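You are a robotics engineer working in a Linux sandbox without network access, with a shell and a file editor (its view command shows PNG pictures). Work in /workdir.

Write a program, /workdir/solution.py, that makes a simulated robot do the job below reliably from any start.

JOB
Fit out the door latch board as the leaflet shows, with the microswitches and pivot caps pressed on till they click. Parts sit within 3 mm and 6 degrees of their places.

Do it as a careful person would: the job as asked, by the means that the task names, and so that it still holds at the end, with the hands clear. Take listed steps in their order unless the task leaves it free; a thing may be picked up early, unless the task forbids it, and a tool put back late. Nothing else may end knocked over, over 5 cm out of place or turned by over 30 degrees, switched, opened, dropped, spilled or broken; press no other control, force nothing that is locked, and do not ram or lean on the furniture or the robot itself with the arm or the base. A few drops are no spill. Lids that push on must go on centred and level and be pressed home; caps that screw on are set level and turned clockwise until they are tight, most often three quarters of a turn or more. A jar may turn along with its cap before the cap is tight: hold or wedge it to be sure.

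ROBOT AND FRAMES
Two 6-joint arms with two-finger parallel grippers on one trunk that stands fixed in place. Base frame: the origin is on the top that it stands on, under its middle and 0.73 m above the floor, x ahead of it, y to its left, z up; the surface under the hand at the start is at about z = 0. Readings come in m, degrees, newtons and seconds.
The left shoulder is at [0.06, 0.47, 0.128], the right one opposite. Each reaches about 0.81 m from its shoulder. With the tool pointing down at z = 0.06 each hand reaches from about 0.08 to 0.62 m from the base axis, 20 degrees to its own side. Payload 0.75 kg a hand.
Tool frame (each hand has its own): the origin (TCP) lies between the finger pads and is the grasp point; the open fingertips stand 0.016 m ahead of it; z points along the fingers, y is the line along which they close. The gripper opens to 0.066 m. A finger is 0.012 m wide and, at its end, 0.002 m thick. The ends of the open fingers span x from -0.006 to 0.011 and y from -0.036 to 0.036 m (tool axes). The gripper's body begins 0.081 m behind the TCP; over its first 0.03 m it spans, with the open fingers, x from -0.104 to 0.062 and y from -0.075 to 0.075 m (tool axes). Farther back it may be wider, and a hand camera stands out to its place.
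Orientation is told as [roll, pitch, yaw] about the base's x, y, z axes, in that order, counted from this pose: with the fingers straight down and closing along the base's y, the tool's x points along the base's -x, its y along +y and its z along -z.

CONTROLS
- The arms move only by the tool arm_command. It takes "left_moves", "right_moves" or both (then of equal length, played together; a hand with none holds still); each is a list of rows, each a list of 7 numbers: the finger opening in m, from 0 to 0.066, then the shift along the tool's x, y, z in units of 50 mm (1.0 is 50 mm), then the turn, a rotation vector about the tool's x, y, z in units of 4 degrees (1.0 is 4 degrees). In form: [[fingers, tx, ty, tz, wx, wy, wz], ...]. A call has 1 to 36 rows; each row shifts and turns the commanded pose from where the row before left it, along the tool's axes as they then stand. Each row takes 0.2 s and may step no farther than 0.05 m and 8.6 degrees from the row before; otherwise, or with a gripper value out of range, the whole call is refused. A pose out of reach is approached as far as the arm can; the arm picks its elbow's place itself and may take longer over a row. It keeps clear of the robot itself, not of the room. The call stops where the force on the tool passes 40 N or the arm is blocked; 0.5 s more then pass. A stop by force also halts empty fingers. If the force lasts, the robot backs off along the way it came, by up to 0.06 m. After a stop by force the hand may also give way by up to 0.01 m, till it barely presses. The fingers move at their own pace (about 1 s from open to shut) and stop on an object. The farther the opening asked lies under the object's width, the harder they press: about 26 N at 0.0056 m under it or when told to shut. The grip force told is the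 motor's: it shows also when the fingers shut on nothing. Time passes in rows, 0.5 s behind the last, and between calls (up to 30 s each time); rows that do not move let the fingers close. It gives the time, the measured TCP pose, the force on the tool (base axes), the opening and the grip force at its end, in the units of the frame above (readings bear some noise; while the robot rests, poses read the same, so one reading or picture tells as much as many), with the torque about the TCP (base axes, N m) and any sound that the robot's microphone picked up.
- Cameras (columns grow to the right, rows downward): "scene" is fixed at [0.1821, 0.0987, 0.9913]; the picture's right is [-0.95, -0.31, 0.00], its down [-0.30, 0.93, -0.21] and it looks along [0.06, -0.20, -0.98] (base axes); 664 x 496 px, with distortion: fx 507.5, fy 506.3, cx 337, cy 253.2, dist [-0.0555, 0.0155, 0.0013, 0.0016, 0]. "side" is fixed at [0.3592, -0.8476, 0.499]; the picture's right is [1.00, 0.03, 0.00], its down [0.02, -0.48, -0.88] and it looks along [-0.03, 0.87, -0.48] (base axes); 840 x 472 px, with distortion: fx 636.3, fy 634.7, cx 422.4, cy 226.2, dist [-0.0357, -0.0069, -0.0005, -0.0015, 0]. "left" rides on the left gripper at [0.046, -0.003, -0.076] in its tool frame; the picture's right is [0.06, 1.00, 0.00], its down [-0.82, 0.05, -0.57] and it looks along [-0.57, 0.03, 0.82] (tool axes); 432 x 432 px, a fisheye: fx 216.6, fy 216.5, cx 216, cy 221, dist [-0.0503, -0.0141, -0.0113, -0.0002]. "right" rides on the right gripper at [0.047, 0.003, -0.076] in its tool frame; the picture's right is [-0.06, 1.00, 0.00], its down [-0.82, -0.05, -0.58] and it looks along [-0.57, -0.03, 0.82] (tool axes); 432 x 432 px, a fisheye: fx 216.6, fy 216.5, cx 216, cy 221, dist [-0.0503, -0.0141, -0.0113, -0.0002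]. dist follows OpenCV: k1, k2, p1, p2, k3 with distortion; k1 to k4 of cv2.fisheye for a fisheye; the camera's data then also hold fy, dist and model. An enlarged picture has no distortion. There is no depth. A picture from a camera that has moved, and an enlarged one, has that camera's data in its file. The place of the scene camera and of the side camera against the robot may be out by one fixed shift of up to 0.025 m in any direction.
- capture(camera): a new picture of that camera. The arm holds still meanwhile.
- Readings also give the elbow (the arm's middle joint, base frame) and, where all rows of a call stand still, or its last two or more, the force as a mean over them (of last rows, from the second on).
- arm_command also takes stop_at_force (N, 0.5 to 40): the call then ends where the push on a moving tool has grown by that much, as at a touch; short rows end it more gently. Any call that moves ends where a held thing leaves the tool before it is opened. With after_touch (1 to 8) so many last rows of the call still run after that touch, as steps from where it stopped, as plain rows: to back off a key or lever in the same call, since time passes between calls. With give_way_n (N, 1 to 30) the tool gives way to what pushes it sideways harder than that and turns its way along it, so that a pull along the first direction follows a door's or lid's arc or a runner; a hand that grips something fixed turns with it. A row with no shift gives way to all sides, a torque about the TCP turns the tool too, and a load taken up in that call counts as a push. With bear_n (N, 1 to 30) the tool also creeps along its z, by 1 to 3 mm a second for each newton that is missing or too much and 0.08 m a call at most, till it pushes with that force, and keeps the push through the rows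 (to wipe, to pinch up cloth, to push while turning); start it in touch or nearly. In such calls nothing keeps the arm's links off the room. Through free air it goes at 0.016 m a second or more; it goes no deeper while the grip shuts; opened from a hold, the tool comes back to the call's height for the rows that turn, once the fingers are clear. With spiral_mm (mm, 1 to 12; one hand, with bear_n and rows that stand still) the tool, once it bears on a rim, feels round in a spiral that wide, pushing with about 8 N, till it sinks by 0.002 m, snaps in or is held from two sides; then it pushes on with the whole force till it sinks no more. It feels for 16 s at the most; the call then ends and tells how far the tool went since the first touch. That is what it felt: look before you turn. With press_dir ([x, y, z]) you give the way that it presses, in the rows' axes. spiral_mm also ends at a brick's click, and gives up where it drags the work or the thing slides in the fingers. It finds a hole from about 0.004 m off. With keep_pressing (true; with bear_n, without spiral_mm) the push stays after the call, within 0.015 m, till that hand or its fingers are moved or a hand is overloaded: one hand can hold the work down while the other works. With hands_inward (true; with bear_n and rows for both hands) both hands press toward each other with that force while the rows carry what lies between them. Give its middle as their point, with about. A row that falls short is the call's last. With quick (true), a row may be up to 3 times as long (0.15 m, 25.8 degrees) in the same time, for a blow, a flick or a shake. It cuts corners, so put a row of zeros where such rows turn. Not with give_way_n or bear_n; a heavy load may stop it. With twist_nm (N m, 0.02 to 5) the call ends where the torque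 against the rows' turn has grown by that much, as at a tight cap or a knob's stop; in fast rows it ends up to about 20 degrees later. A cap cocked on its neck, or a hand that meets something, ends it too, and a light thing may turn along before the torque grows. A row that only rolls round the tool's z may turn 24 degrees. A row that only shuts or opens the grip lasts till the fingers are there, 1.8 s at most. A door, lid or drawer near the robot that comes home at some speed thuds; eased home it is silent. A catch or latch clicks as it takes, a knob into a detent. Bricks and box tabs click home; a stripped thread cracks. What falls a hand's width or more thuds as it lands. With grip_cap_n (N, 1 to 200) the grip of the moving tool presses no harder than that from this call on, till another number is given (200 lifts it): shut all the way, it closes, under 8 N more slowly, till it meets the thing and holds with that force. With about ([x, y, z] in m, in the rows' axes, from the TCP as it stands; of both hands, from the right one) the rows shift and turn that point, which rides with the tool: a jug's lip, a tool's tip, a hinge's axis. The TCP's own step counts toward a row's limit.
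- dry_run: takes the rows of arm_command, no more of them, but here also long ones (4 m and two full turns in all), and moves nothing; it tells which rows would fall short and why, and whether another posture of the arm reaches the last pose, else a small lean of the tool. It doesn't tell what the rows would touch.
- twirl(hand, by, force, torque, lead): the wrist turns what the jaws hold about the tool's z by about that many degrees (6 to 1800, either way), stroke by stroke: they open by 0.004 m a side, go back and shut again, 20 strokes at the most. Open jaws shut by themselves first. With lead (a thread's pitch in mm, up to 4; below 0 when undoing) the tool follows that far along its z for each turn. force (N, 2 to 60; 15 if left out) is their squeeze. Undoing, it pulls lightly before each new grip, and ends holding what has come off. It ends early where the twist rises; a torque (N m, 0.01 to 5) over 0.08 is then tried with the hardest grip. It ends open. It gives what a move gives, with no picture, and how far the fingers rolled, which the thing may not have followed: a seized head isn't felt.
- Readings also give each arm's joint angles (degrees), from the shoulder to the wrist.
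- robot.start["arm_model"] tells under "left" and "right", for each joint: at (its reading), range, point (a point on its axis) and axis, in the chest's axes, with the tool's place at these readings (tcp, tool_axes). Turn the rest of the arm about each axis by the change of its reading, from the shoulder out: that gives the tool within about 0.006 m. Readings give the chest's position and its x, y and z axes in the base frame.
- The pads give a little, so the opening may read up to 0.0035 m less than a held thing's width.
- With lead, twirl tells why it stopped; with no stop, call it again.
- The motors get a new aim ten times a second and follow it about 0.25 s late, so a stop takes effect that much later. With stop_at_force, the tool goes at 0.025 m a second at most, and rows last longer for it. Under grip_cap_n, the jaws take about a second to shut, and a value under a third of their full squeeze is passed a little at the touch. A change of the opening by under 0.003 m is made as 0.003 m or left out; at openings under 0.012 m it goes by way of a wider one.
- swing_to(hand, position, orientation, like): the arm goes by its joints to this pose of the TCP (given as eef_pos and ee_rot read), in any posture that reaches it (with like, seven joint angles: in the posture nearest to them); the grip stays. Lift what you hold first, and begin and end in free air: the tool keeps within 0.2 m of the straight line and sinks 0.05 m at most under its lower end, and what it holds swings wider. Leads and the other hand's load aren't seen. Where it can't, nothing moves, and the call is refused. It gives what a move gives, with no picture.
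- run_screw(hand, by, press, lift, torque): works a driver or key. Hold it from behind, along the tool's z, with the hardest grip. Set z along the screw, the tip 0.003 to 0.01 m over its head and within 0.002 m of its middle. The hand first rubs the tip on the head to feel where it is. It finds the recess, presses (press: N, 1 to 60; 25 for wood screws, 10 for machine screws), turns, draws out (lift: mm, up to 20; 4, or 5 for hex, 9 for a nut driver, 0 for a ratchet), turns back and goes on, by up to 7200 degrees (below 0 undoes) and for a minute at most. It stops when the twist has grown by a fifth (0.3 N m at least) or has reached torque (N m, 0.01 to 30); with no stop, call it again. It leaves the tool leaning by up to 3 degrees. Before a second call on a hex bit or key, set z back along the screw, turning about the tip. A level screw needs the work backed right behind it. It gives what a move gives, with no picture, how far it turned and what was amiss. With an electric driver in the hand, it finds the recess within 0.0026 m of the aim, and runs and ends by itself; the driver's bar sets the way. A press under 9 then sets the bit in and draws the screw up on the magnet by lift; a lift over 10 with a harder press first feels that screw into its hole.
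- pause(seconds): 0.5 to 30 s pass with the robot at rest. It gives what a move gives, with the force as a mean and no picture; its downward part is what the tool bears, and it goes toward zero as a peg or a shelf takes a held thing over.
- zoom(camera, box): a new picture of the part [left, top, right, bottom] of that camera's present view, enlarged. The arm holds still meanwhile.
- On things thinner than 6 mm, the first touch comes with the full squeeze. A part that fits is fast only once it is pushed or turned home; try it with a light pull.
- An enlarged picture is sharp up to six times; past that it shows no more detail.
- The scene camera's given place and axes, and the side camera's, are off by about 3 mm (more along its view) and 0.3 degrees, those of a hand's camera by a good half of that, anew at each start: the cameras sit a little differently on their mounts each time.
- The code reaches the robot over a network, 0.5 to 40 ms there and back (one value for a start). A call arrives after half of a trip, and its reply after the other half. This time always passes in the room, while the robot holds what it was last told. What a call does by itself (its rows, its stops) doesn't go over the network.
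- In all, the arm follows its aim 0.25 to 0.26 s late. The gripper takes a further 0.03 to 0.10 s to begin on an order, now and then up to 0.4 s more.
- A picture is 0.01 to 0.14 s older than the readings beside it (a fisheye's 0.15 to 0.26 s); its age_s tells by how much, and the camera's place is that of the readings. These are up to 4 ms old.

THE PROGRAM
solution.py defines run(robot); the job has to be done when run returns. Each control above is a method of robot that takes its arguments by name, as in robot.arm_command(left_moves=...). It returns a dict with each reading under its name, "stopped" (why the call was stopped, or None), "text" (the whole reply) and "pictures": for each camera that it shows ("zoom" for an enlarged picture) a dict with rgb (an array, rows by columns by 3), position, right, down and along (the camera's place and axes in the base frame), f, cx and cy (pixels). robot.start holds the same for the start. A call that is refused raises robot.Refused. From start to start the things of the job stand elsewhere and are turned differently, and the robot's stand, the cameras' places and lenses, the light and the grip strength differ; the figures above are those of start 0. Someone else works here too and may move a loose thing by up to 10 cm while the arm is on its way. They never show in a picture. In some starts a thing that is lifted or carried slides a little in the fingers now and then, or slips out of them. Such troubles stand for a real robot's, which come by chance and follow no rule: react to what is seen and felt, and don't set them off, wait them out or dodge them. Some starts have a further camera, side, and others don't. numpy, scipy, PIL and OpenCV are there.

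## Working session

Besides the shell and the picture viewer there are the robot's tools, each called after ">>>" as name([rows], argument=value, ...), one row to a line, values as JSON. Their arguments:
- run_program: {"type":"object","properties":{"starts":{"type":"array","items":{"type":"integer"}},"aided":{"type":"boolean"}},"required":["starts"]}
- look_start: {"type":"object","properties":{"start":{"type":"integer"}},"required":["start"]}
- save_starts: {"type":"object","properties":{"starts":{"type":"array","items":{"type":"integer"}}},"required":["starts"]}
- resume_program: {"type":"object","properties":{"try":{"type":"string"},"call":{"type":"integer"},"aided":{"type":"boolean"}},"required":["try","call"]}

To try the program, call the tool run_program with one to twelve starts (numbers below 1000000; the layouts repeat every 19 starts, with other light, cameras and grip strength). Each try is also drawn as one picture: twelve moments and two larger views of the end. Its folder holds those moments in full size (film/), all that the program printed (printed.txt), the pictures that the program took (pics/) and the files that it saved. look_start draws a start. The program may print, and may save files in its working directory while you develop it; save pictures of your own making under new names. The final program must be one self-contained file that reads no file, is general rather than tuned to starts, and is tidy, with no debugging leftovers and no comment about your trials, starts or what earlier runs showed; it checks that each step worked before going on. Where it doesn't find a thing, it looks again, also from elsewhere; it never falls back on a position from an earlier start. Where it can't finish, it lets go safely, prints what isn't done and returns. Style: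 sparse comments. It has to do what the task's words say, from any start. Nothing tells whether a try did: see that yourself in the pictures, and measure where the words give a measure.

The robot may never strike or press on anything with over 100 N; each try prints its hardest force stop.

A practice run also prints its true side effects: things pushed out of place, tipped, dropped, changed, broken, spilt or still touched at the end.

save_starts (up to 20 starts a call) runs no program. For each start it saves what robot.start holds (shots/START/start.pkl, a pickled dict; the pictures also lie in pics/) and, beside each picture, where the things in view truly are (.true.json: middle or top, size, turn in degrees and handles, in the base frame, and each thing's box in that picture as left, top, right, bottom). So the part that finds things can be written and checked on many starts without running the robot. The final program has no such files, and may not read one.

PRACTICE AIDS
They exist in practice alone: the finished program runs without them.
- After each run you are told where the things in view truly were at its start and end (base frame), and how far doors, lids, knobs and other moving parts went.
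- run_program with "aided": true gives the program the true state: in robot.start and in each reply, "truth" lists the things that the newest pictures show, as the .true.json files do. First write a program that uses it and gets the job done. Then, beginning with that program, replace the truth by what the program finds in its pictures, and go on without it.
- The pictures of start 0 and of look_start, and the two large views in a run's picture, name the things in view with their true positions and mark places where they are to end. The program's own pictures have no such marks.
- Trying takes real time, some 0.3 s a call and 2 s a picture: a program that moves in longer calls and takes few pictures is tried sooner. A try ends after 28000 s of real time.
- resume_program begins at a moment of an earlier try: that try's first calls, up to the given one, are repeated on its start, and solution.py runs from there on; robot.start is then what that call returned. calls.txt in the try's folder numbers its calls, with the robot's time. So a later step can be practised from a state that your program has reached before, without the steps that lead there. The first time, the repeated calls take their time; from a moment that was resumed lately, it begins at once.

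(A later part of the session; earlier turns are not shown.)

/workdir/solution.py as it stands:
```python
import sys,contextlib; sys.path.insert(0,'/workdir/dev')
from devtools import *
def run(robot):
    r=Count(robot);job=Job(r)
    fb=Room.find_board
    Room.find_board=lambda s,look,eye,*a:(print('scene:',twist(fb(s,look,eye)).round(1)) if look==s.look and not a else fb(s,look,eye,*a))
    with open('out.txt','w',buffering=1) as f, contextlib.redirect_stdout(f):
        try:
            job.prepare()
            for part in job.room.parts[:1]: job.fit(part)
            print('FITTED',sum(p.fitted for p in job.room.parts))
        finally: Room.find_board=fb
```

>>> run_program(starts=[4021,4022], aided=true)

```text
start 4021: the program ran to its end; ended at 141 s after 144 calls; force stops 0; side effects: none; picture: runs/030_start4021/film.png
truly, at the start (base frame, m): orange latch lever middle [0.141, -0.077, 0.007], turned -157.0 degrees; yellow latch lever middle [0.444, 0.067, 0.007], turned 59.0 degrees; grey microswitch middle [0.152, 0.263, 0.006], turned -98.0 degrees; red microswitch middle [0.38, 0.001, 0.006], turned 3.0 degrees; blue microswitch middle [0.42, -0.063, 0.006], turned 36.0 degrees; pivot cap middle [0.206, 0.087, 0.006], turned 99.0 degrees; pivot cap middle [0.47, -0.157, 0.006], turned 165.0 degrees; fan wheel middle [0.324, 0.381, 0.024], turned -90.0 degrees; terminal cover middle [0.209, 0.39, 0.007], turned -90.0 degrees; leaflet middle [0.61, 0.024, 0.133], turned -91.0 degrees; orange thrust collar middle [0.209, 0.445, 0.004], turned -90.0 degrees; diode carton middle [0.589, -0.34, 0.025], turned -99.0 degrees; thumb nut middle [0.339, 0.48, 0.01], turned -90.0 degrees; fuse carton middle [0.589, 0.34, 0.018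], turned -84.0 degrees; blue spacer middle [0.209, 0.49, 0.01], turned -90.0 degrees; gold bearing strap middle [0.274, 0.51, 0.006], turned -95.0 degrees
truly, at the end (base frame, m): orange latch lever middle [0.141, -0.077, 0.007], turned -157.0 degrees; yellow latch lever middle [0.444, 0.067, 0.007], turned 59.0 degrees; grey microswitch middle [0.328, 0.093, 0.025], turned -90.0 degrees; red microswitch middle [0.38, 0.001, 0.006], turned 3.0 degrees; blue microswitch middle [0.42, -0.063, 0.006], turned 36.0 degrees; pivot cap middle [0.206, 0.087, 0.006], turned 99.0 degrees; pivot cap middle [0.47, -0.157, 0.006], turned 165.0 degrees; leaflet middle [0.61, 0.024, 0.133], turned -91.0 degrees; fan wheel middle [0.324, 0.381, 0.024], turned -90.0 degrees; fuse carton middle [0.589, 0.34, 0.018], turned -84.0 degrees; orange thrust collar middle [0.209, 0.445, 0.004], turned -90.0 degrees; thumb nut middle [0.339, 0.48, 0.01], turned -90.0 degrees; blue spacer middle [0.209, 0.49, 0.01], turned -90.0 degrees; new mica cover middle [0.339, -0.735, 0.006], turned -86.0 degrees; gold bearing strap middle [0.274, 0.51, 0.006], turned -95.0 degrees; coupler carton middle [0.579, -0.47, 0.03], turned -87.0 degrees

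start 4022: the program ran to its end; ended at 152 s after 137 calls; force stops 0; side effects: none; picture: runs/030_start4022/film.png
truly, at the start (base frame, m): orange latch lever middle [0.294, -0.226, 0.007], turned -53.0 degrees; yellow latch lever middle [0.198, 0.004, 0.007], turned -118.0 degrees; grey microswitch middle [0.175, 0.245, 0.006], turned 85.0 degrees; red microswitch middle [0.36, -0.337, 0.006], turned -83.0 degrees; blue microswitch middle [0.356, 0.154, 0.006], turned 69.0 degrees; pivot cap middle [0.416, -0.226, 0.006], turned -113.0 degrees; pivot cap middle [0.27, -0.023, 0.006], turned -112.0 degrees; fan wheel middle [0.374, 0.331, 0.024], turned -90.0 degrees; terminal cover middle [0.259, 0.34, 0.007], turned -90.0 degrees; orange thrust collar middle [0.259, 0.395, 0.004], turned -90.0 degrees; thumb nut middle [0.389, 0.43, 0.01], turned -90.0 degrees; blue spacer middle [0.259, 0.44, 0.01], turned -90.0 degrees; gold bearing strap middle [0.324, 0.46, 0.006], turned -95.0 degrees; thumb nut middle [0.389, 0.485, 0.01], turned -90.0 degrees; blue spacer middle [0.259, 0.485, 0.01], turned -90.0 degrees; fuse carton middle [0.639, 0.29, 0.018], turned -84.0 degrees
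truly, at the end (base frame, m): orange latch lever middle [0.294, -0.226, 0.007], turned -53.0 degrees; yellow latch lever middle [0.198, 0.004, 0.007], turned -118.0 degrees; grey microswitch middle [0.378, 0.043, 0.025], turned -90.0 degrees; red microswitch middle [0.36, -0.337, 0.006], turned -83.0 degrees; blue microswitch middle [0.356, 0.154, 0.006], turned 69.0 degrees; pivot cap middle [0.416, -0.226, 0.006], turned -113.0 degrees; pivot cap middle [0.27, -0.023, 0.006], turned -112.0 degrees; leaflet middle [0.656, -0.047, 0.133], turned -88.0 degrees; fan wheel middle [0.374, 0.331, 0.024], turned -90.0 degrees; terminal cover middle [0.259, 0.34, 0.007], turned -90.0 degrees; fuse carton middle [0.639, 0.29, 0.018], turned -84.0 degrees; orange thrust collar middle [0.259, 0.395, 0.004], turned -90.0 degrees; thumb nut middle [0.389, 0.43, 0.01], turned -90.0 degrees; blue spacer middle [0.259, 0.44, 0.01], turned -90.0 degrees; gold bearing strap middle [0.324, 0.46, 0.006], turned -95.0 degrees; lamp carton middle [0.744, 0.29, 0.048], turned -90.0 degrees
```

```bash
cd /workdir; cp dev/main.py solution.py; cat dev/main.py dev/sum.sh; rm -rf src_v3; cp -r src src_v3; df -h /workdir | tail -1
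```

```text
import sys,contextlib; sys.path.insert(0,'/workdir/dev')
from devtools import *
def run(robot):
    job=Job(Count(robot))
    with open('out.txt','w',buffering=1) as f, contextlib.redirect_stdout(f):
        try: job.run()
        finally:
            pickle.dump(LOG,open('log.pkl','wb'))
            print('FITTED',sum(p.fitted for p in job.room.parts))
#!/bin/bash
for d in $(ls -d /workdir/runs/$1_* | sort -V); do echo "== $(basename $d) $(grep FITTED $d/out.txt) snaps $(grep -c 'heard: snap' $d/out.txt) calls $(wc -l < $d/calls.txt)"; grep -E "^[a-zLN].*: |stop:|Error|LOST|thud|heard: [^s]" $d/out.txt | cut -c1-${2:-170} | uniq -c | head -${3:-8}; done
/dev/vda        252G   18G   64G  22% /
```

>>> run_program(starts=[5016,5017,5018,5019,5020,5021,5022,5023,5024,5025,5026,5027], aided=true)

```text
start 5016: the program ran to its end; ended at 604 s after 539 calls; force stops 0; side effects: none; picture: runs/031_start5016/film.png
truly, at the start (base frame, m): orange latch lever middle [0.469, -0.186, 0.007], turned 71.0 degrees; yellow latch lever middle [0.178, -0.028, 0.007], turned 116.0 degrees; grey microswitch middle [0.295, 0.135, 0.006], turned 68.0 degrees; red microswitch middle [0.148, -0.175, 0.006], turned 32.0 degrees; blue microswitch middle [0.442, 0.171, 0.006], turned 56.0 degrees; pivot cap middle [0.488, -0.047, 0.006], turned -14.0 degrees; pivot cap middle [0.193, -0.365, 0.006], turned 98.0 degrees; fan wheel middle [0.374, 0.281, 0.024], turned -90.0 degrees; terminal cover middle [0.259, 0.29, 0.007], turned -90.0 degrees; leaflet middle [0.649, -0.091, 0.133], turned -98.0 degrees; orange thrust collar middle [0.259, 0.345, 0.004], turned -90.0 degrees; thumb nut middle [0.389, 0.38, 0.01], turned -90.0 degrees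; fuse carton middle [0.639, 0.24, 0.018], turned -84.0 degrees; blue spacer middle [0.259, 0.39, 0.01], turned -90.0 degrees; diode carton middle [0.639, -0.44, 0.025], turned -99.0 degrees; gold bearing strap middle [0.324, 0.41, 0.006], turned -95.0 degrees
truly, at the end (base frame, m): orange latch lever middle [0.351, -0.017, 0.023], turned -90.0 degrees; yellow latch lever middle [0.351, -0.14, 0.023], turned -90.0 degrees; grey microswitch middle [0.379, -0.007, 0.025], turned -90.0 degrees; red microswitch middle [0.36, -0.094, 0.025], turned -90.0 degrees; blue microswitch middle [0.378, -0.169, 0.025], turned -90.0 degrees; pivot cap middle [0.345, -0.04, 0.037], turned -103.0 degrees; pivot cap middle [0.345, -0.132, 0.037], turned 6.0 degrees; blue spacer middle [0.259, 0.435, 0.01], turned -90.0 degrees; blue spacer middle [0.259, 0.39, 0.01], turned -90.0 degrees; orange thrust collar middle [0.259, 0.345, 0.004], turned -90.0 degrees; gold bearing strap middle [0.324, 0.41, 0.006], turned -95.0 degrees; terminal cover middle [0.259, 0.29, 0.007], turned -90.0 degrees; thumb nut middle [0.389, 0.435, 0.01], turned -90.0 degrees; thumb nut middle [0.389, 0.38, 0.01], turned -90.0 degrees; fan bracket middle [0.354, 0.56, 0.049], turned -90.0 degrees; fan wheel middle [0.374, 0.281, 0.024], turned -90.0 degrees

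start 5017: the program ran to its end; ended at 585 s after 535 calls; force stops 0; side effects: none; picture: runs/031_start5017/film.png
truly, at the start (base frame, m): orange latch lever middle [0.446, -0.112, 0.007], turned 119.0 degrees; yellow latch lever middle [0.454, 0.213, 0.007], turned -106.0 degrees; grey microswitch middle [0.236, 0.159, 0.006], turned 168.0 degrees; red microswitch middle [0.173, 0.127, 0.006], turned -53.0 degrees; blue microswitch middle [0.262, 0.016, 0.006], turned 145.0 degrees; pivot cap middle [0.38, -0.236, 0.006], turned 130.0 degrees; pivot cap middle [0.384, -0.166, 0.006], turned -96.0 degrees; leaflet middle [0.653, 0.125, 0.133], turned -89.0 degrees; fan wheel middle [0.374, 0.431, 0.024], turned -90.0 degrees; terminal cover middle [0.259, 0.44, 0.007], turned -90.0 degrees; diode carton middle [0.639, -0.29, 0.025], turned -99.0 degrees
truly, at the end (base frame, m): orange latch lever middle [0.351, 0.134, 0.023], turned -90.0 degrees; yellow latch lever middle [0.351, 0.011, 0.023], turned -90.0 degrees; grey microswitch middle [0.378, 0.143, 0.025], turned -90.0 degrees; red microswitch middle [0.36, 0.057, 0.025], turned -90.0 degrees; blue microswitch middle [0.379, -0.019, 0.025], turned -90.0 degrees; pivot cap middle [0.345, 0.11, 0.037], turned 36.0 degrees; pivot cap middle [0.345, 0.018, 0.037], turned 176.0 degrees; fan wheel middle [0.374, 0.431, 0.024], turned -90.0 degrees; thumb nut middle [0.389, 0.585, 0.01], turned -90.0 degrees; fan bracket middle [0.354, 0.71, 0.049], turned -90.0 degrees; new mica cover middle [0.389, -0.685, 0.006], turned -86.0 degrees

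start 5018: the program ran to its end; ended at 698 s after 641 calls; force stops 0; side effects: none; picture: runs/031_start5018/film.png
truly, at the start (base frame, m): orange latch lever middle [0.251, -0.2, 0.007], turned 6.0 degrees; yellow latch lever middle [0.223, 0.164, 0.007], turned 30.0 degrees; grey microswitch middle [0.155, 0.201, 0.006], turned -88.0 degrees; red microswitch middle [0.45, -0.143, 0.006], turned -78.0 degrees; blue microswitch middle [0.483, 0.108, 0.006], turned 73.0 degrees; pivot cap middle [0.144, 0.143, 0.006], turned 63.0 degrees; pivot cap middle [0.397, -0.118, 0.006], turned -66.0 degrees; fan wheel middle [0.374, 0.431, 0.024], turned -90.0 degrees; terminal cover middle [0.259, 0.44, 0.007], turned -90.0 degrees; leaflet middle [0.645, 0.024, 0.133], turned -89.0 degrees; orange thrust collar middle [0.259, 0.495, 0.004], turned -90.0 degrees; thumb nut middle [0.389, 0.53, 0.01], turned -90.0 degrees; fuse carton middle [0.639, 0.39, 0.018], turned -84.0 degrees; blue spacer middle [0.259, 0.54, 0.01], turned -90.0 degrees; gold bearing strap middle [0.324, 0.56, 0.006], turned -95.0 degrees; diode carton middle [0.639, -0.29, 0.025], turned -99.0 degrees
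truly, at the end (base frame, m): orange latch lever middle [0.351, 0.133, 0.023], turned -90.0 degrees; yellow latch lever middle [0.352, 0.01, 0.023], turned -90.0 degrees; grey microswitch middle [0.378, 0.143, 0.025], turned -90.0 degrees; red microswitch middle [0.36, 0.057, 0.025], turned -90.0 degrees; blue microswitch middle [0.379, -0.019, 0.025], turned -90.0 degrees; pivot cap middle [0.345, 0.11, 0.037], turned -21.0 degrees; pivot cap middle [0.345, 0.018, 0.037], turned -156.0 degrees; terminal cover middle [0.259, 0.44, 0.007], turned -90.0 degrees; orange thrust collar middle [0.259, 0.495, 0.004], turned -90.0 degrees; blue spacer middle [0.259, 0.54, 0.01], turned -90.0 degrees; fan wheel middle [0.374, 0.431, 0.024], turned -90.0 degrees; blue spacer middle [0.259, 0.585, 0.01], turned -90.0 degrees; gold bearing strap middle [0.324, 0.56, 0.006], turned -95.0 degrees; thumb nut middle [0.389, 0.53, 0.01], turned -90.0 degrees; new mica cover middle [0.389, -0.685, 0.006], turned -86.0 degrees

start 5019: the program ran to its end; ended at 630 s after 568 calls; force stops 0; side effects: none; picture: runs/031_start5019/film.png
truly, at the start (base frame, m): orange latch lever middle [0.477, -0.047, 0.007], turned 37.0 degrees; yellow latch lever middle [0.466, 0.112, 0.007], turned 30.0 degrees; grey microswitch middle [0.342, 0.215, 0.006], turned -120.0 degrees; red microswitch middle [0.466, -0.167, 0.006], turned -52.0 degrees; blue microswitch middle [0.224, -0.012, 0.006], turned 111.0 degrees; pivot cap middle [0.275, -0.015, 0.006], turned 16.0 degrees; pivot cap middle [0.517, -0.212, 0.006], turned 159.0 degrees; fan wheel middle [0.374, 0.381, 0.024], turned -90.0 degrees; terminal cover middle [0.259, 0.39, 0.007], turned -90.0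 degrees; diode carton middle [0.639, -0.34, 0.025], turned -99.0 degrees; orange thrust collar middle [0.259, 0.445, 0.004], turned -90.0 degrees; leaflet middle [0.651, 0.022, 0.133], turned -89.0 degrees; thumb nut middle [0.389, 0.48, 0.01], turned -90.0 degrees; blue spacer middle [0.259, 0.49, 0.01], turned -90.0 degrees; coupler carton middle [0.629, -0.47, 0.03], turned -87.0 degrees; gold bearing strap middle [0.324, 0.51, 0.006], turned -95.0 degrees
truly, at the end (base frame, m): orange latch lever middle [0.351, 0.083, 0.023], turned -90.0 degrees; yellow latch lever middle [0.351, -0.039, 0.023], turned -90.0 degrees; grey microswitch middle [0.378, 0.093, 0.025], turned -90.0 degrees; red microswitch middle [0.36, 0.006, 0.025], turned -90.0 degrees; blue microswitch middle [0.379, -0.069, 0.025], turned -90.0 degrees; pivot cap middle [0.345, 0.06, 0.037], turned -65.0 degrees; pivot cap middle [0.345, -0.032, 0.037], turned 84.0 degrees; blue spacer middle [0.259, 0.49, 0.01], turned -90.0 degrees; orange thrust collar middle [0.259, 0.445, 0.004], turned -90.0 degrees; terminal cover middle [0.259, 0.39, 0.007], turned -90.0 degrees; gold bearing strap middle [0.324, 0.51, 0.006], turned -95.0 degrees; fan wheel middle [0.374, 0.381, 0.024], turned -90.0 degrees; thumb nut middle [0.389, 0.48, 0.01], turned -90.0 degrees; thumb nut middle [0.389, 0.535, 0.01], turned -90.0 degrees; fan bracket middle [0.354, 0.66, 0.049], turned -90.0 degrees; new mica cover middle [0.389, -0.735, 0.006], turned -86.0 degrees

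start 5020: the program ran to its end; ended at 600 s after 546 calls; force stops 0; side effects: none; picture: runs/031_start5020/film.png
truly, at the start (base frame, m): orange latch lever middle [0.417, 0.011, 0.007], turned 106.0 degrees; yellow latch lever middle [0.213, -0.042, 0.007], turned -89.0 degrees; grey microswitch middle [0.1, 0.017, 0.006], turned 83.0 degrees; red microswitch middle [0.28, -0.281, 0.006], turned 173.0 degrees; blue microswitch middle [0.406, 0.091, 0.006], turned 47.0 degrees; pivot cap middle [0.401, -0.196, 0.006], turned -173.0 degrees; pivot cap middle [0.263, -0.399, 0.006], turned 152.0 degrees; leaflet middle [0.624, -0.034, 0.133], turned -88.0 degrees; diode carton middle [0.589, -0.39, 0.025], turned -99.0 degrees; fan wheel middle [0.324, 0.331, 0.024], turned -90.0 degrees; terminal cover middle [0.209, 0.34, 0.007], turned -90.0 degrees; coupler carton middle [0.579, -0.52, 0.03], turned -87.0 degrees; fuse carton middle [0.589, 0.29, 0.018], turned -84.0 degrees; foot carton middle [0.689, -0.38, 0.025], turned -86.0 degrees; orange thrust collar middle [0.209, 0.395, 0.004], turned -90.0 degrees; thumb nut middle [0.339, 0.43, 0.01], turned -90.0 degrees
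truly, at the end (base frame, m): orange latch lever middle [0.302, 0.034, 0.023], turned -90.0 degrees; yellow latch lever middle [0.301, -0.089, 0.023], turned -91.0 degrees; grey microswitch middle [0.329, 0.043, 0.025], turned -90.0 degrees; red microswitch middle [0.31, -0.043, 0.025], turned -90.0 degrees; blue microswitch middle [0.328, -0.119, 0.025], turned -90.0 degrees; pivot cap middle [0.295, 0.01, 0.037], turned 97.0 degrees; pivot cap middle [0.295, -0.082, 0.037], turned 64.0 degrees; blue spacer middle [0.209, 0.44, 0.01], turned -90.0 degrees; blue spacer middle [0.209, 0.485, 0.01], turned -90.0 degrees; orange thrust collar middle [0.209, 0.395, 0.004], turned -90.0 degrees; gold bearing strap middle [0.274, 0.46, 0.006], turned -95.0 degrees; terminal cover middle [0.209, 0.34, 0.007], turned -90.0 degrees; thumb nut middle [0.339, 0.43, 0.01], turned -90.0 degrees; thumb nut middle [0.339, 0.485, 0.01], turned -90.0 degrees; fan wheel middle [0.324, 0.331, 0.024], turned -90.0 degrees; fan bracket middle [0.304, 0.61, 0.049], turned -90.0 degrees

start 5021: the program ran to its end; ended at 696 s after 601 calls; force stops 0; side effects: none; picture: runs/031_start5021/film.png
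truly, at the start (base frame, m): orange latch lever middle [0.471, -0.178, 0.007], turned 161.0 degrees; yellow latch lever middle [0.366, 0.229, 0.007], turned -168.0 degrees; grey microswitch middle [0.44, 0.201, 0.006], turned -147.0 degrees; red microswitch middle [0.223, -0.086, 0.006], turned 175.0 degrees; blue microswitch middle [0.24, 0.212, 0.006], turned -167.0 degrees; pivot cap middle [0.12, -0.024, 0.006], turned 2.0 degrees; pivot cap middle [0.276, -0.143, 0.006], turned -134.0 degrees; fan wheel middle [0.374, 0.381, 0.024], turned -90.0 degrees; terminal cover middle [0.259, 0.39, 0.007], turned -90.0 degrees; leaflet middle [0.646, 0.036, 0.133], turned -93.0 degrees; orange thrust collar middle [0.259, 0.445, 0.004], turned -90.0 degrees; thumb nut middle [0.389, 0.48, 0.01], turned -90.0 degrees; blue spacer middle [0.259, 0.49, 0.01], turned -90.0 degrees; gold bearing strap middle [0.324, 0.51, 0.006], turned -95.0 degrees; fuse carton middle [0.639, 0.34, 0.018], turned -84.0 degrees; blue spacer middle [0.259, 0.535, 0.01], turned -90.0 degrees
truly, at the end (base frame, m): orange latch lever middle [0.352, 0.083, 0.023], turned -90.0 degrees; yellow latch lever middle [0.352, -0.039, 0.023], turned -90.0 degrees; grey microswitch middle [0.378, 0.093, 0.025], turned -90.0 degrees; red microswitch middle [0.36, 0.007, 0.025], turned -90.0 degrees; blue microswitch middle [0.379, -0.069, 0.025], turned -90.0 degrees; pivot cap middle [0.345, 0.06, 0.037], turned -89.0 degrees; pivot cap middle [0.345, -0.032, 0.037], turned 137.0 degrees; terminal cover middle [0.259, 0.39, 0.007], turned -90.0 degrees; orange thrust collar middle [0.259, 0.445, 0.004], turned -90.0 degrees; blue spacer middle [0.259, 0.49, 0.01], turned -90.0 degrees; blue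 spacer middle [0.259, 0.535, 0.01], turned -90.0 degrees; fan wheel middle [0.374, 0.381, 0.024], turned -90.0 degrees; gold bearing strap middle [0.324, 0.51, 0.006], turned -95.0 degrees; thumb nut middle [0.389, 0.48, 0.01], turned -90.0 degrees; thumb nut middle [0.389, 0.535, 0.01], turned -90.0 degrees; fan bracket middle [0.354, 0.66, 0.049], turned -90.0 degrees

start 5022: the program ran to its end; ended at 486 s after 461 calls; force stops 0; side effects: none; picture: runs/031_start5022/film.png
truly, at the start (base frame, m): orange latch lever middle [0.173, -0.041, 0.007], turned 157.0 degrees; yellow latch lever middle [0.448, -0.123, 0.007], turned 97.0 degrees; grey microswitch middle [0.245, 0.131, 0.006], turned 11.0 degrees; red microswitch middle [0.436, -0.22, 0.006], turned 163.0 degrees; blue microswitch middle [0.24, 0.058, 0.006], turned -168.0 degrees; pivot cap middle [0.39, -0.254, 0.006], turned 31.0 degrees; pivot cap middle [0.422, -0.341, 0.006], turned 86.0 degrees; leaflet middle [0.645, -0.045, 0.133], turned -89.0 degrees; fan wheel middle [0.374, 0.331, 0.024], turned -90.0 degrees; terminal cover middle [0.259, 0.34, 0.007], turned -90.0 degrees; orange thrust collar middle [0.259, 0.395, 0.004], turned -90.0 degrees; fuse carton middle [0.639, 0.29, 0.018], turned -84.0 degrees; thumb nut middle [0.389, 0.43, 0.01], turned -90.0 degrees
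truly, at the end (base frame, m): orange latch lever middle [0.351, 0.034, 0.023], turned -90.0 degrees; yellow latch lever middle [0.351, -0.09, 0.023], turned -90.0 degrees; grey microswitch middle [0.378, 0.043, 0.025], turned -90.0 degrees; red microswitch middle [0.36, -0.043, 0.025], turned -90.0 degrees; blue microswitch middle [0.379, -0.119, 0.025], turned -90.0 degrees; pivot cap middle [0.345, -0.082, 0.037], turned -63.0 degrees; pivot cap middle [0.345, 0.01, 0.037], turned -3.0 degrees; blue spacer middle [0.259, 0.44, 0.01], turned -90.0 degrees; blue spacer middle [0.259, 0.485, 0.01], turned -90.0 degrees; orange thrust collar middle [0.259, 0.395, 0.004], turned -90.0 degrees; terminal cover middle [0.259, 0.34, 0.007], turned -90.0 degrees; gold bearing strap middle [0.324, 0.46, 0.006], turned -95.0 degrees; thumb nut middle [0.389, 0.43, 0.01], turned -90.0 degrees; fan wheel middle [0.374, 0.331, 0.024], turned -90.0 degrees; thumb nut middle [0.389, 0.485, 0.01], turned -90.0 degrees; fan bracket middle [0.354, 0.61, 0.049], turned -90.0 degrees

start 5023: the program ran to its end; ended at 649 s after 583 calls; force stops 0; side effects: none; picture: runs/031_start5023/film.png
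truly, at the start (base frame, m): orange latch lever middle [0.288, -0.336, 0.007], turned -127.0 degrees; yellow latch lever middle [0.387, 0.183, 0.007], turned -109.0 degrees; grey microswitch middle [0.119, -0.111, 0.006], turned -114.0 degrees; red microswitch middle [0.36, -0.26, 0.006], turned 28.0 degrees; blue microswitch middle [0.218, 0.132, 0.006], turned 44.0 degrees; pivot cap middle [0.17, -0.153, 0.006], turned 70.0 degrees; pivot cap middle [0.193, -0.001, 0.006], turned 136.0 degrees; leaflet middle [0.581, 0.007, 0.133], turned -84.0 degrees; fan wheel middle [0.324, 0.331, 0.024], turned -90.0 degrees; diode carton middle [0.589, -0.39, 0.025], turned -99.0 degrees; terminal cover middle [0.209, 0.34, 0.007], turned -90.0 degrees; fuse carton middle [0.589, 0.29, 0.018], turned -84.0 degrees; coupler carton middle [0.579, -0.52, 0.03], turned -87.0 degrees; orange thrust collar middle [0.209, 0.395, 0.004], turned -90.0 degrees
truly, at the end (base frame, m): orange latch lever middle [0.301, 0.033, 0.023], turned -90.0 degrees; yellow latch lever middle [0.302, -0.089, 0.023], turned -90.0 degrees; grey microswitch middle [0.329, 0.043, 0.025], turned -90.0 degrees; red microswitch middle [0.31, -0.044, 0.025], turned -90.0 degrees; blue microswitch middle [0.329, -0.119, 0.025], turned -90.0 degrees; pivot cap middle [0.295, -0.082, 0.037], turned -23.0 degrees; pivot cap middle [0.295, 0.01, 0.037], turned 42.0 degrees; blue spacer middle [0.209, 0.44, 0.01], turned -90.0 degrees; orange thrust collar middle [0.209, 0.395, 0.004], turned -90.0 degrees; blue spacer middle [0.209, 0.485, 0.01], turned -90.0 degrees; terminal cover middle [0.209, 0.34, 0.007], turned -90.0 degrees; gold bearing strap middle [0.274, 0.46, 0.006], turned -95.0 degrees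; fan wheel middle [0.324, 0.331, 0.024], turned -90.0 degrees; thumb nut middle [0.339, 0.43, 0.01], turned -90.0 degrees; thumb nut middle [0.339, 0.485, 0.01], turned -90.0 degrees; fan bracket middle [0.304, 0.61, 0.049], turned -90.0 degrees

start 5024: the program ran to its end; ended at 562 s after 532 calls; force stops 0; side effects: none; picture: runs/031_start5024/film.png
truly, at the start (base frame, m): orange latch lever middle [0.285, -0.257, 0.007], turned -98.0 degrees; yellow latch lever middle [0.207, -0.092, 0.007], turned -99.0 degrees; grey microswitch middle [0.401, 0.144, 0.006], turned -66.0 degrees; red microswitch middle [0.482, -0.034, 0.006], turned 19.0 degrees; blue microswitch middle [0.414, 0.213, 0.006], turned -165.0 degrees; pivot cap middle [0.451, -0.12, 0.006], turned 70.0 degrees; pivot cap middle [0.237, -0.169, 0.006], turned -43.0 degrees; fan wheel middle [0.374, 0.331, 0.024], turned -90.0 degrees; terminal cover middle [0.259, 0.34, 0.007], turned -90.0 degrees; orange thrust collar middle [0.259, 0.395, 0.004], turned -90.0 degrees; thumb nut middle [0.389, 0.43, 0.01], turned -90.0 degrees; leaflet middle [0.658, -0.105, 0.133], turned -90.0 degrees; blue spacer middle [0.259, 0.44, 0.01], turned -90.0 degrees; gold bearing strap middle [0.324, 0.46, 0.006], turned -95.0 degrees; fuse carton middle [0.639, 0.29, 0.018], turned -84.0 degrees; thumb nut middle [0.389, 0.485, 0.01], turned -90.0 degrees
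truly, at the end (base frame, m): orange latch lever middle [0.351, 0.033, 0.023], turned -90.0 degrees; yellow latch lever middle [0.351, -0.09, 0.023], turned -90.0 degrees; grey microswitch middle [0.378, 0.043, 0.025], turned -90.0 degrees; red microswitch middle [0.36, -0.043, 0.025], turned -90.0 degrees; blue microswitch middle [0.379, -0.119, 0.025], turned -90.0 degrees; pivot cap middle [0.345, 0.01, 0.037], turned -27.0 degrees; pivot cap middle [0.345, -0.082, 0.037], turned -135.0 degrees; blue spacer middle [0.259, 0.44, 0.01], turned -90.0 degrees; orange thrust collar middle [0.259, 0.395, 0.004], turned -90.0 degrees; blue spacer middle [0.259, 0.485, 0.01], turned -90.0 degrees; terminal cover middle [0.259, 0.34, 0.007], turned -90.0 degrees; gold bearing strap middle [0.324, 0.46, 0.006], turned -95.0 degrees; fan wheel middle [0.374, 0.331, 0.024], turned -90.0 degrees; thumb nut middle [0.389, 0.43, 0.01], turned -90.0 degrees; thumb nut middle [0.389, 0.485, 0.01], turned -90.0 degrees; fan bracket middle [0.354, 0.61, 0.049], turned -90.0 degrees

start 5025: the program ran to its end; ended at 679 s after 630 calls; force stops 0; side effects: none; picture: runs/031_start5025/film.png
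truly, at the start (base frame, m): orange latch lever middle [0.395, -0.188, 0.007], turned 95.0 degrees; yellow latch lever middle [0.194, 0.147, 0.007], turned -157.0 degrees; grey microswitch middle [0.451, -0.02, 0.006], turned 89.0 degrees; red microswitch middle [0.486, -0.166, 0.006], turned 66.0 degrees; blue microswitch middle [0.386, 0.291, 0.006], turned 158.0 degrees; pivot cap middle [0.285, 0.094, 0.006], turned 46.0 degrees; pivot cap middle [0.309, -0.136, 0.006], turned 120.0 degrees; fan wheel middle [0.374, 0.431, 0.024], turned -90.0 degrees; leaflet middle [0.644, 0.097, 0.133], turned -92.0 degrees; terminal cover middle [0.259, 0.44, 0.007], turned -90.0 degrees; diode carton middle [0.639, -0.29, 0.025], turned -99.0 degrees; orange thrust collar middle [0.259, 0.495, 0.004], turned -90.0 degrees; thumb nut middle [0.389, 0.53, 0.01], turned -90.0 degrees
truly, at the end (base frame, m): orange latch lever middle [0.351, 0.134, 0.023], turned -90.0 degrees; yellow latch lever middle [0.351, 0.011, 0.023], turned -89.0 degrees; grey microswitch middle [0.379, 0.143, 0.025], turned -90.0 degrees; red microswitch middle [0.36, 0.057, 0.025], turned -90.0 degrees; blue microswitch middle [0.378, -0.019, 0.025], turned -90.0 degrees; pivot cap middle [0.345, 0.11, 0.037], turned -41.0 degrees; pivot cap middle [0.345, 0.018, 0.037], turned 22.0 degrees; terminal cover middle [0.259, 0.44, 0.007], turned -90.0 degrees; orange thrust collar middle [0.259, 0.495, 0.004], turned -90.0 degrees; blue spacer middle [0.259, 0.54, 0.01], turned -90.0 degrees; fan wheel middle [0.374, 0.431, 0.024], turned -90.0 degrees; blue spacer middle [0.259, 0.585, 0.01], turned -90.0 degrees; gold bearing strap middle [0.324, 0.56, 0.006], turned -95.0 degrees; thumb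 nut middle [0.389, 0.53, 0.01], turned -90.0 degrees; thumb nut middle [0.389, 0.585, 0.01], turned -90.0 degrees; new mica cover middle [0.389, -0.685, 0.006], turned -86.0 degrees

start 5026: the program ran to its end; ended at 559 s after 537 calls; force stops 0; side effects: none; picture: runs/031_start5026/film.png
truly, at the start (base frame, m): orange latch lever middle [0.205, -0.209, 0.007], turned -66.0 degrees; yellow latch lever middle [0.234, -0.09, 0.007], turned -129.0 degrees; grey microswitch middle [0.105, 0.087, 0.006], turned -135.0 degrees; red microswitch middle [0.22, 0.054, 0.006], turned 41.0 degrees; blue microswitch middle [0.396, 0.093, 0.006], turned -32.0 degrees; pivot cap middle [0.421, -0.381, 0.006], turned -20.0 degrees; pivot cap middle [0.35, -0.32, 0.006], turned -84.0 degrees; leaflet middle [0.556, -0.066, 0.133], turned -93.0 degrees; fan wheel middle [0.324, 0.281, 0.024], turned -90.0 degrees; terminal cover middle [0.209, 0.29, 0.007], turned -90.0 degrees; fuse carton middle [0.589, 0.24, 0.018], turned -84.0 degrees; thumb nut middle [0.339, 0.38, 0.01], turned -90.0 degrees; orange thrust collar middle [0.209, 0.345, 0.004], turned -90.0 degrees; blue spacer middle [0.209, 0.39, 0.01], turned -90.0 degrees; gold bearing strap middle [0.274, 0.41, 0.006], turned -95.0 degrees; lamp carton middle [0.694, 0.24, 0.048], turned -90.0 degrees
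truly, at the end (base frame, m): orange latch lever middle [0.302, -0.016, 0.023], turned -90.0 degrees; yellow latch lever middle [0.302, -0.139, 0.023], turned -90.0 degrees; grey microswitch middle [0.329, -0.007, 0.025], turned -90.0 degrees; red microswitch middle [0.31, -0.093, 0.025], turned -90.0 degrees; blue microswitch middle [0.329, -0.169, 0.025], turned -90.0 degrees; pivot cap middle [0.295, -0.04, 0.037], turned -107.0 degrees; pivot cap middle [0.295, -0.132, 0.037], turned -168.0 degrees; blue spacer middle [0.209, 0.435, 0.01], turned -90.0 degrees; blue spacer middle [0.209, 0.39, 0.01], turned -90.0 degrees; gold bearing strap middle [0.274, 0.41, 0.006], turned -95.0 degrees; orange thrust collar middle [0.209, 0.345, 0.004], turned -90.0 degrees; thumb nut middle [0.339, 0.38, 0.01], turned -90.0 degrees; terminal cover middle [0.209, 0.29, 0.007], turned -90.0 degrees; fan wheel middle [0.324, 0.281, 0.024], turned -90.0 degrees; leaflet middle [0.577, 0.56, 0.133], turned -90.0 degrees; diode carton middle [0.589, -0.44, 0.025], turned -99.0 degrees

start 5027: the program ran to its end; ended at 620 s after 554 calls; force stops 0; side effects: none; picture: runs/031_start5027/film.png
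truly, at the start (base frame, m): orange latch lever middle [0.15, -0.157, 0.007], turned 63.0 degrees; yellow latch lever middle [0.432, 0.044, 0.007], turned -26.0 degrees; grey microswitch middle [0.36, 0.223, 0.006], turned 72.0 degrees; red microswitch middle [0.138, 0.156, 0.006], turned 156.0 degrees; blue microswitch middle [0.155, -0.048, 0.006], turned -150.0 degrees; pivot cap middle [0.411, -0.107, 0.006], turned -111.0 degrees; pivot cap middle [0.352, -0.273, 0.006], turned -140.0 degrees; leaflet middle [0.586, 0.057, 0.133], turned -90.0 degrees; fan wheel middle [0.324, 0.381, 0.024], turned -90.0 degrees; terminal cover middle [0.209, 0.39, 0.007], turned -90.0 degrees; fuse carton middle [0.589, 0.34, 0.018], turned -84.0 degrees; diode carton middle [0.589, -0.34, 0.025], turned -99.0 degrees
truly, at the end (base frame, m): orange latch lever middle [0.301, 0.084, 0.023], turned -89.0 degrees; yellow latch lever middle [0.301, -0.039, 0.023], turned -88.0 degrees; grey microswitch middle [0.328, 0.093, 0.025], turned -90.0 degrees; red microswitch middle [0.31, 0.007, 0.025], turned -90.0 degrees; blue microswitch middle [0.329, -0.069, 0.025], turned -90.0 degrees; pivot cap middle [0.295, 0.06, 0.037], turned 159.0 degrees; pivot cap middle [0.295, -0.032, 0.037], turned 129.0 degrees; terminal cover middle [0.209, 0.39, 0.007], turned -90.0 degrees; orange thrust collar middle [0.209, 0.445, 0.004], turned -90.0 degrees; blue spacer middle [0.209, 0.49, 0.01], turned -90.0 degrees; blue spacer middle [0.209, 0.535, 0.01], turned -90.0 degrees; fan wheel middle [0.324, 0.381, 0.024], turned -90.0 degrees; gold bearing strap middle [0.274, 0.51, 0.006], turned -95.0 degrees; thumb nut middle [0.339, 0.48, 0.01], turned -90.0 degrees; thumb nut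 middle [0.339, 0.535, 0.01], turned -90.0 degrees; fan bracket middle [0.304, 0.66, 0.049], turned -90.0 degrees
```

```bash
cd /workdir; dev/sum.sh 031; grep -hE "^   (lying|held|board|check|fingers|cal) " runs/031_*/out.txt | awk '{n[$1]++; if(!($1 in m)||$2<m[$1])m[$1]=$2; s[$1]+=$2} END{for(k in n)print k,n[k],"min",m[k],"mean",s[k]/n[k]}'; grep -h "^board" runs/031_*/out.txt | cut -c1-11 | tr '\n' ' '; grep -c "inspect" runs/031_*/out.txt | tr '\n' ' '
```

```text
== 031_start5016 FITTED 7 snaps 5 calls 539
== 031_start5017 FITTED 7 snaps 5 calls 535
== 031_start5018 FITTED 7 snaps 5 calls 641
      1 orange latch lever: it is not where it was
== 031_start5019 FITTED 7 snaps 5 calls 568
      1 grey microswitch: it is not where it was
== 031_start5020 FITTED 7 snaps 5 calls 546
== 031_start5021 FITTED 7 snaps 5 calls 601
      1 blue microswitch: it is not where it was
== 031_start5022 FITTED 7 snaps 5 calls 461
== 031_start5023 FITTED 7 snaps 5 calls 583
== 031_start5024 FITTED 7 snaps 5 calls 532
== 031_start5025 FITTED 7 snaps 5 calls 630
== 031_start5026 FITTED 7 snaps 5 calls 537
      1 grey microswitch: it is not where it was
== 031_start5027 FITTED 7 snaps 5 calls 554
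      1 second pivot cap: it is not where it was
check 84 min 0.66 mean 0.823452
board 168 min 0.75 mean 0.851786
lying 228 min 0.0 mean 0.83943
held 222 min 0.71 mean 0.856081
cal 144 min 0.73 mean 0.823681
fingers 24 min 0.54 mean 0.592917
board 0.87  board 0.84  board 0.86  board 0.84  board 0.87  board 0.83  board 0.85  board 0.83  board 0.86  board 0.82  board 0.89  board 0.84  runs/031_start5016/out.txt:0 runs/031_start5017/out.txt:0 runs/031_start5018/out.txt:1 runs/031_start5019/out.txt:0 runs/031_start5020/out.txt:0 runs/031_start5021/out.txt:1 runs/031_start5022/out.txt:0 runs/031_start5023/out.txt:0 runs/031_start5024/out.txt:0 runs/031_start5025/out.txt:0 runs/031_start5026/out.txt:0 runs/031_start5027/out.txt:0 
```

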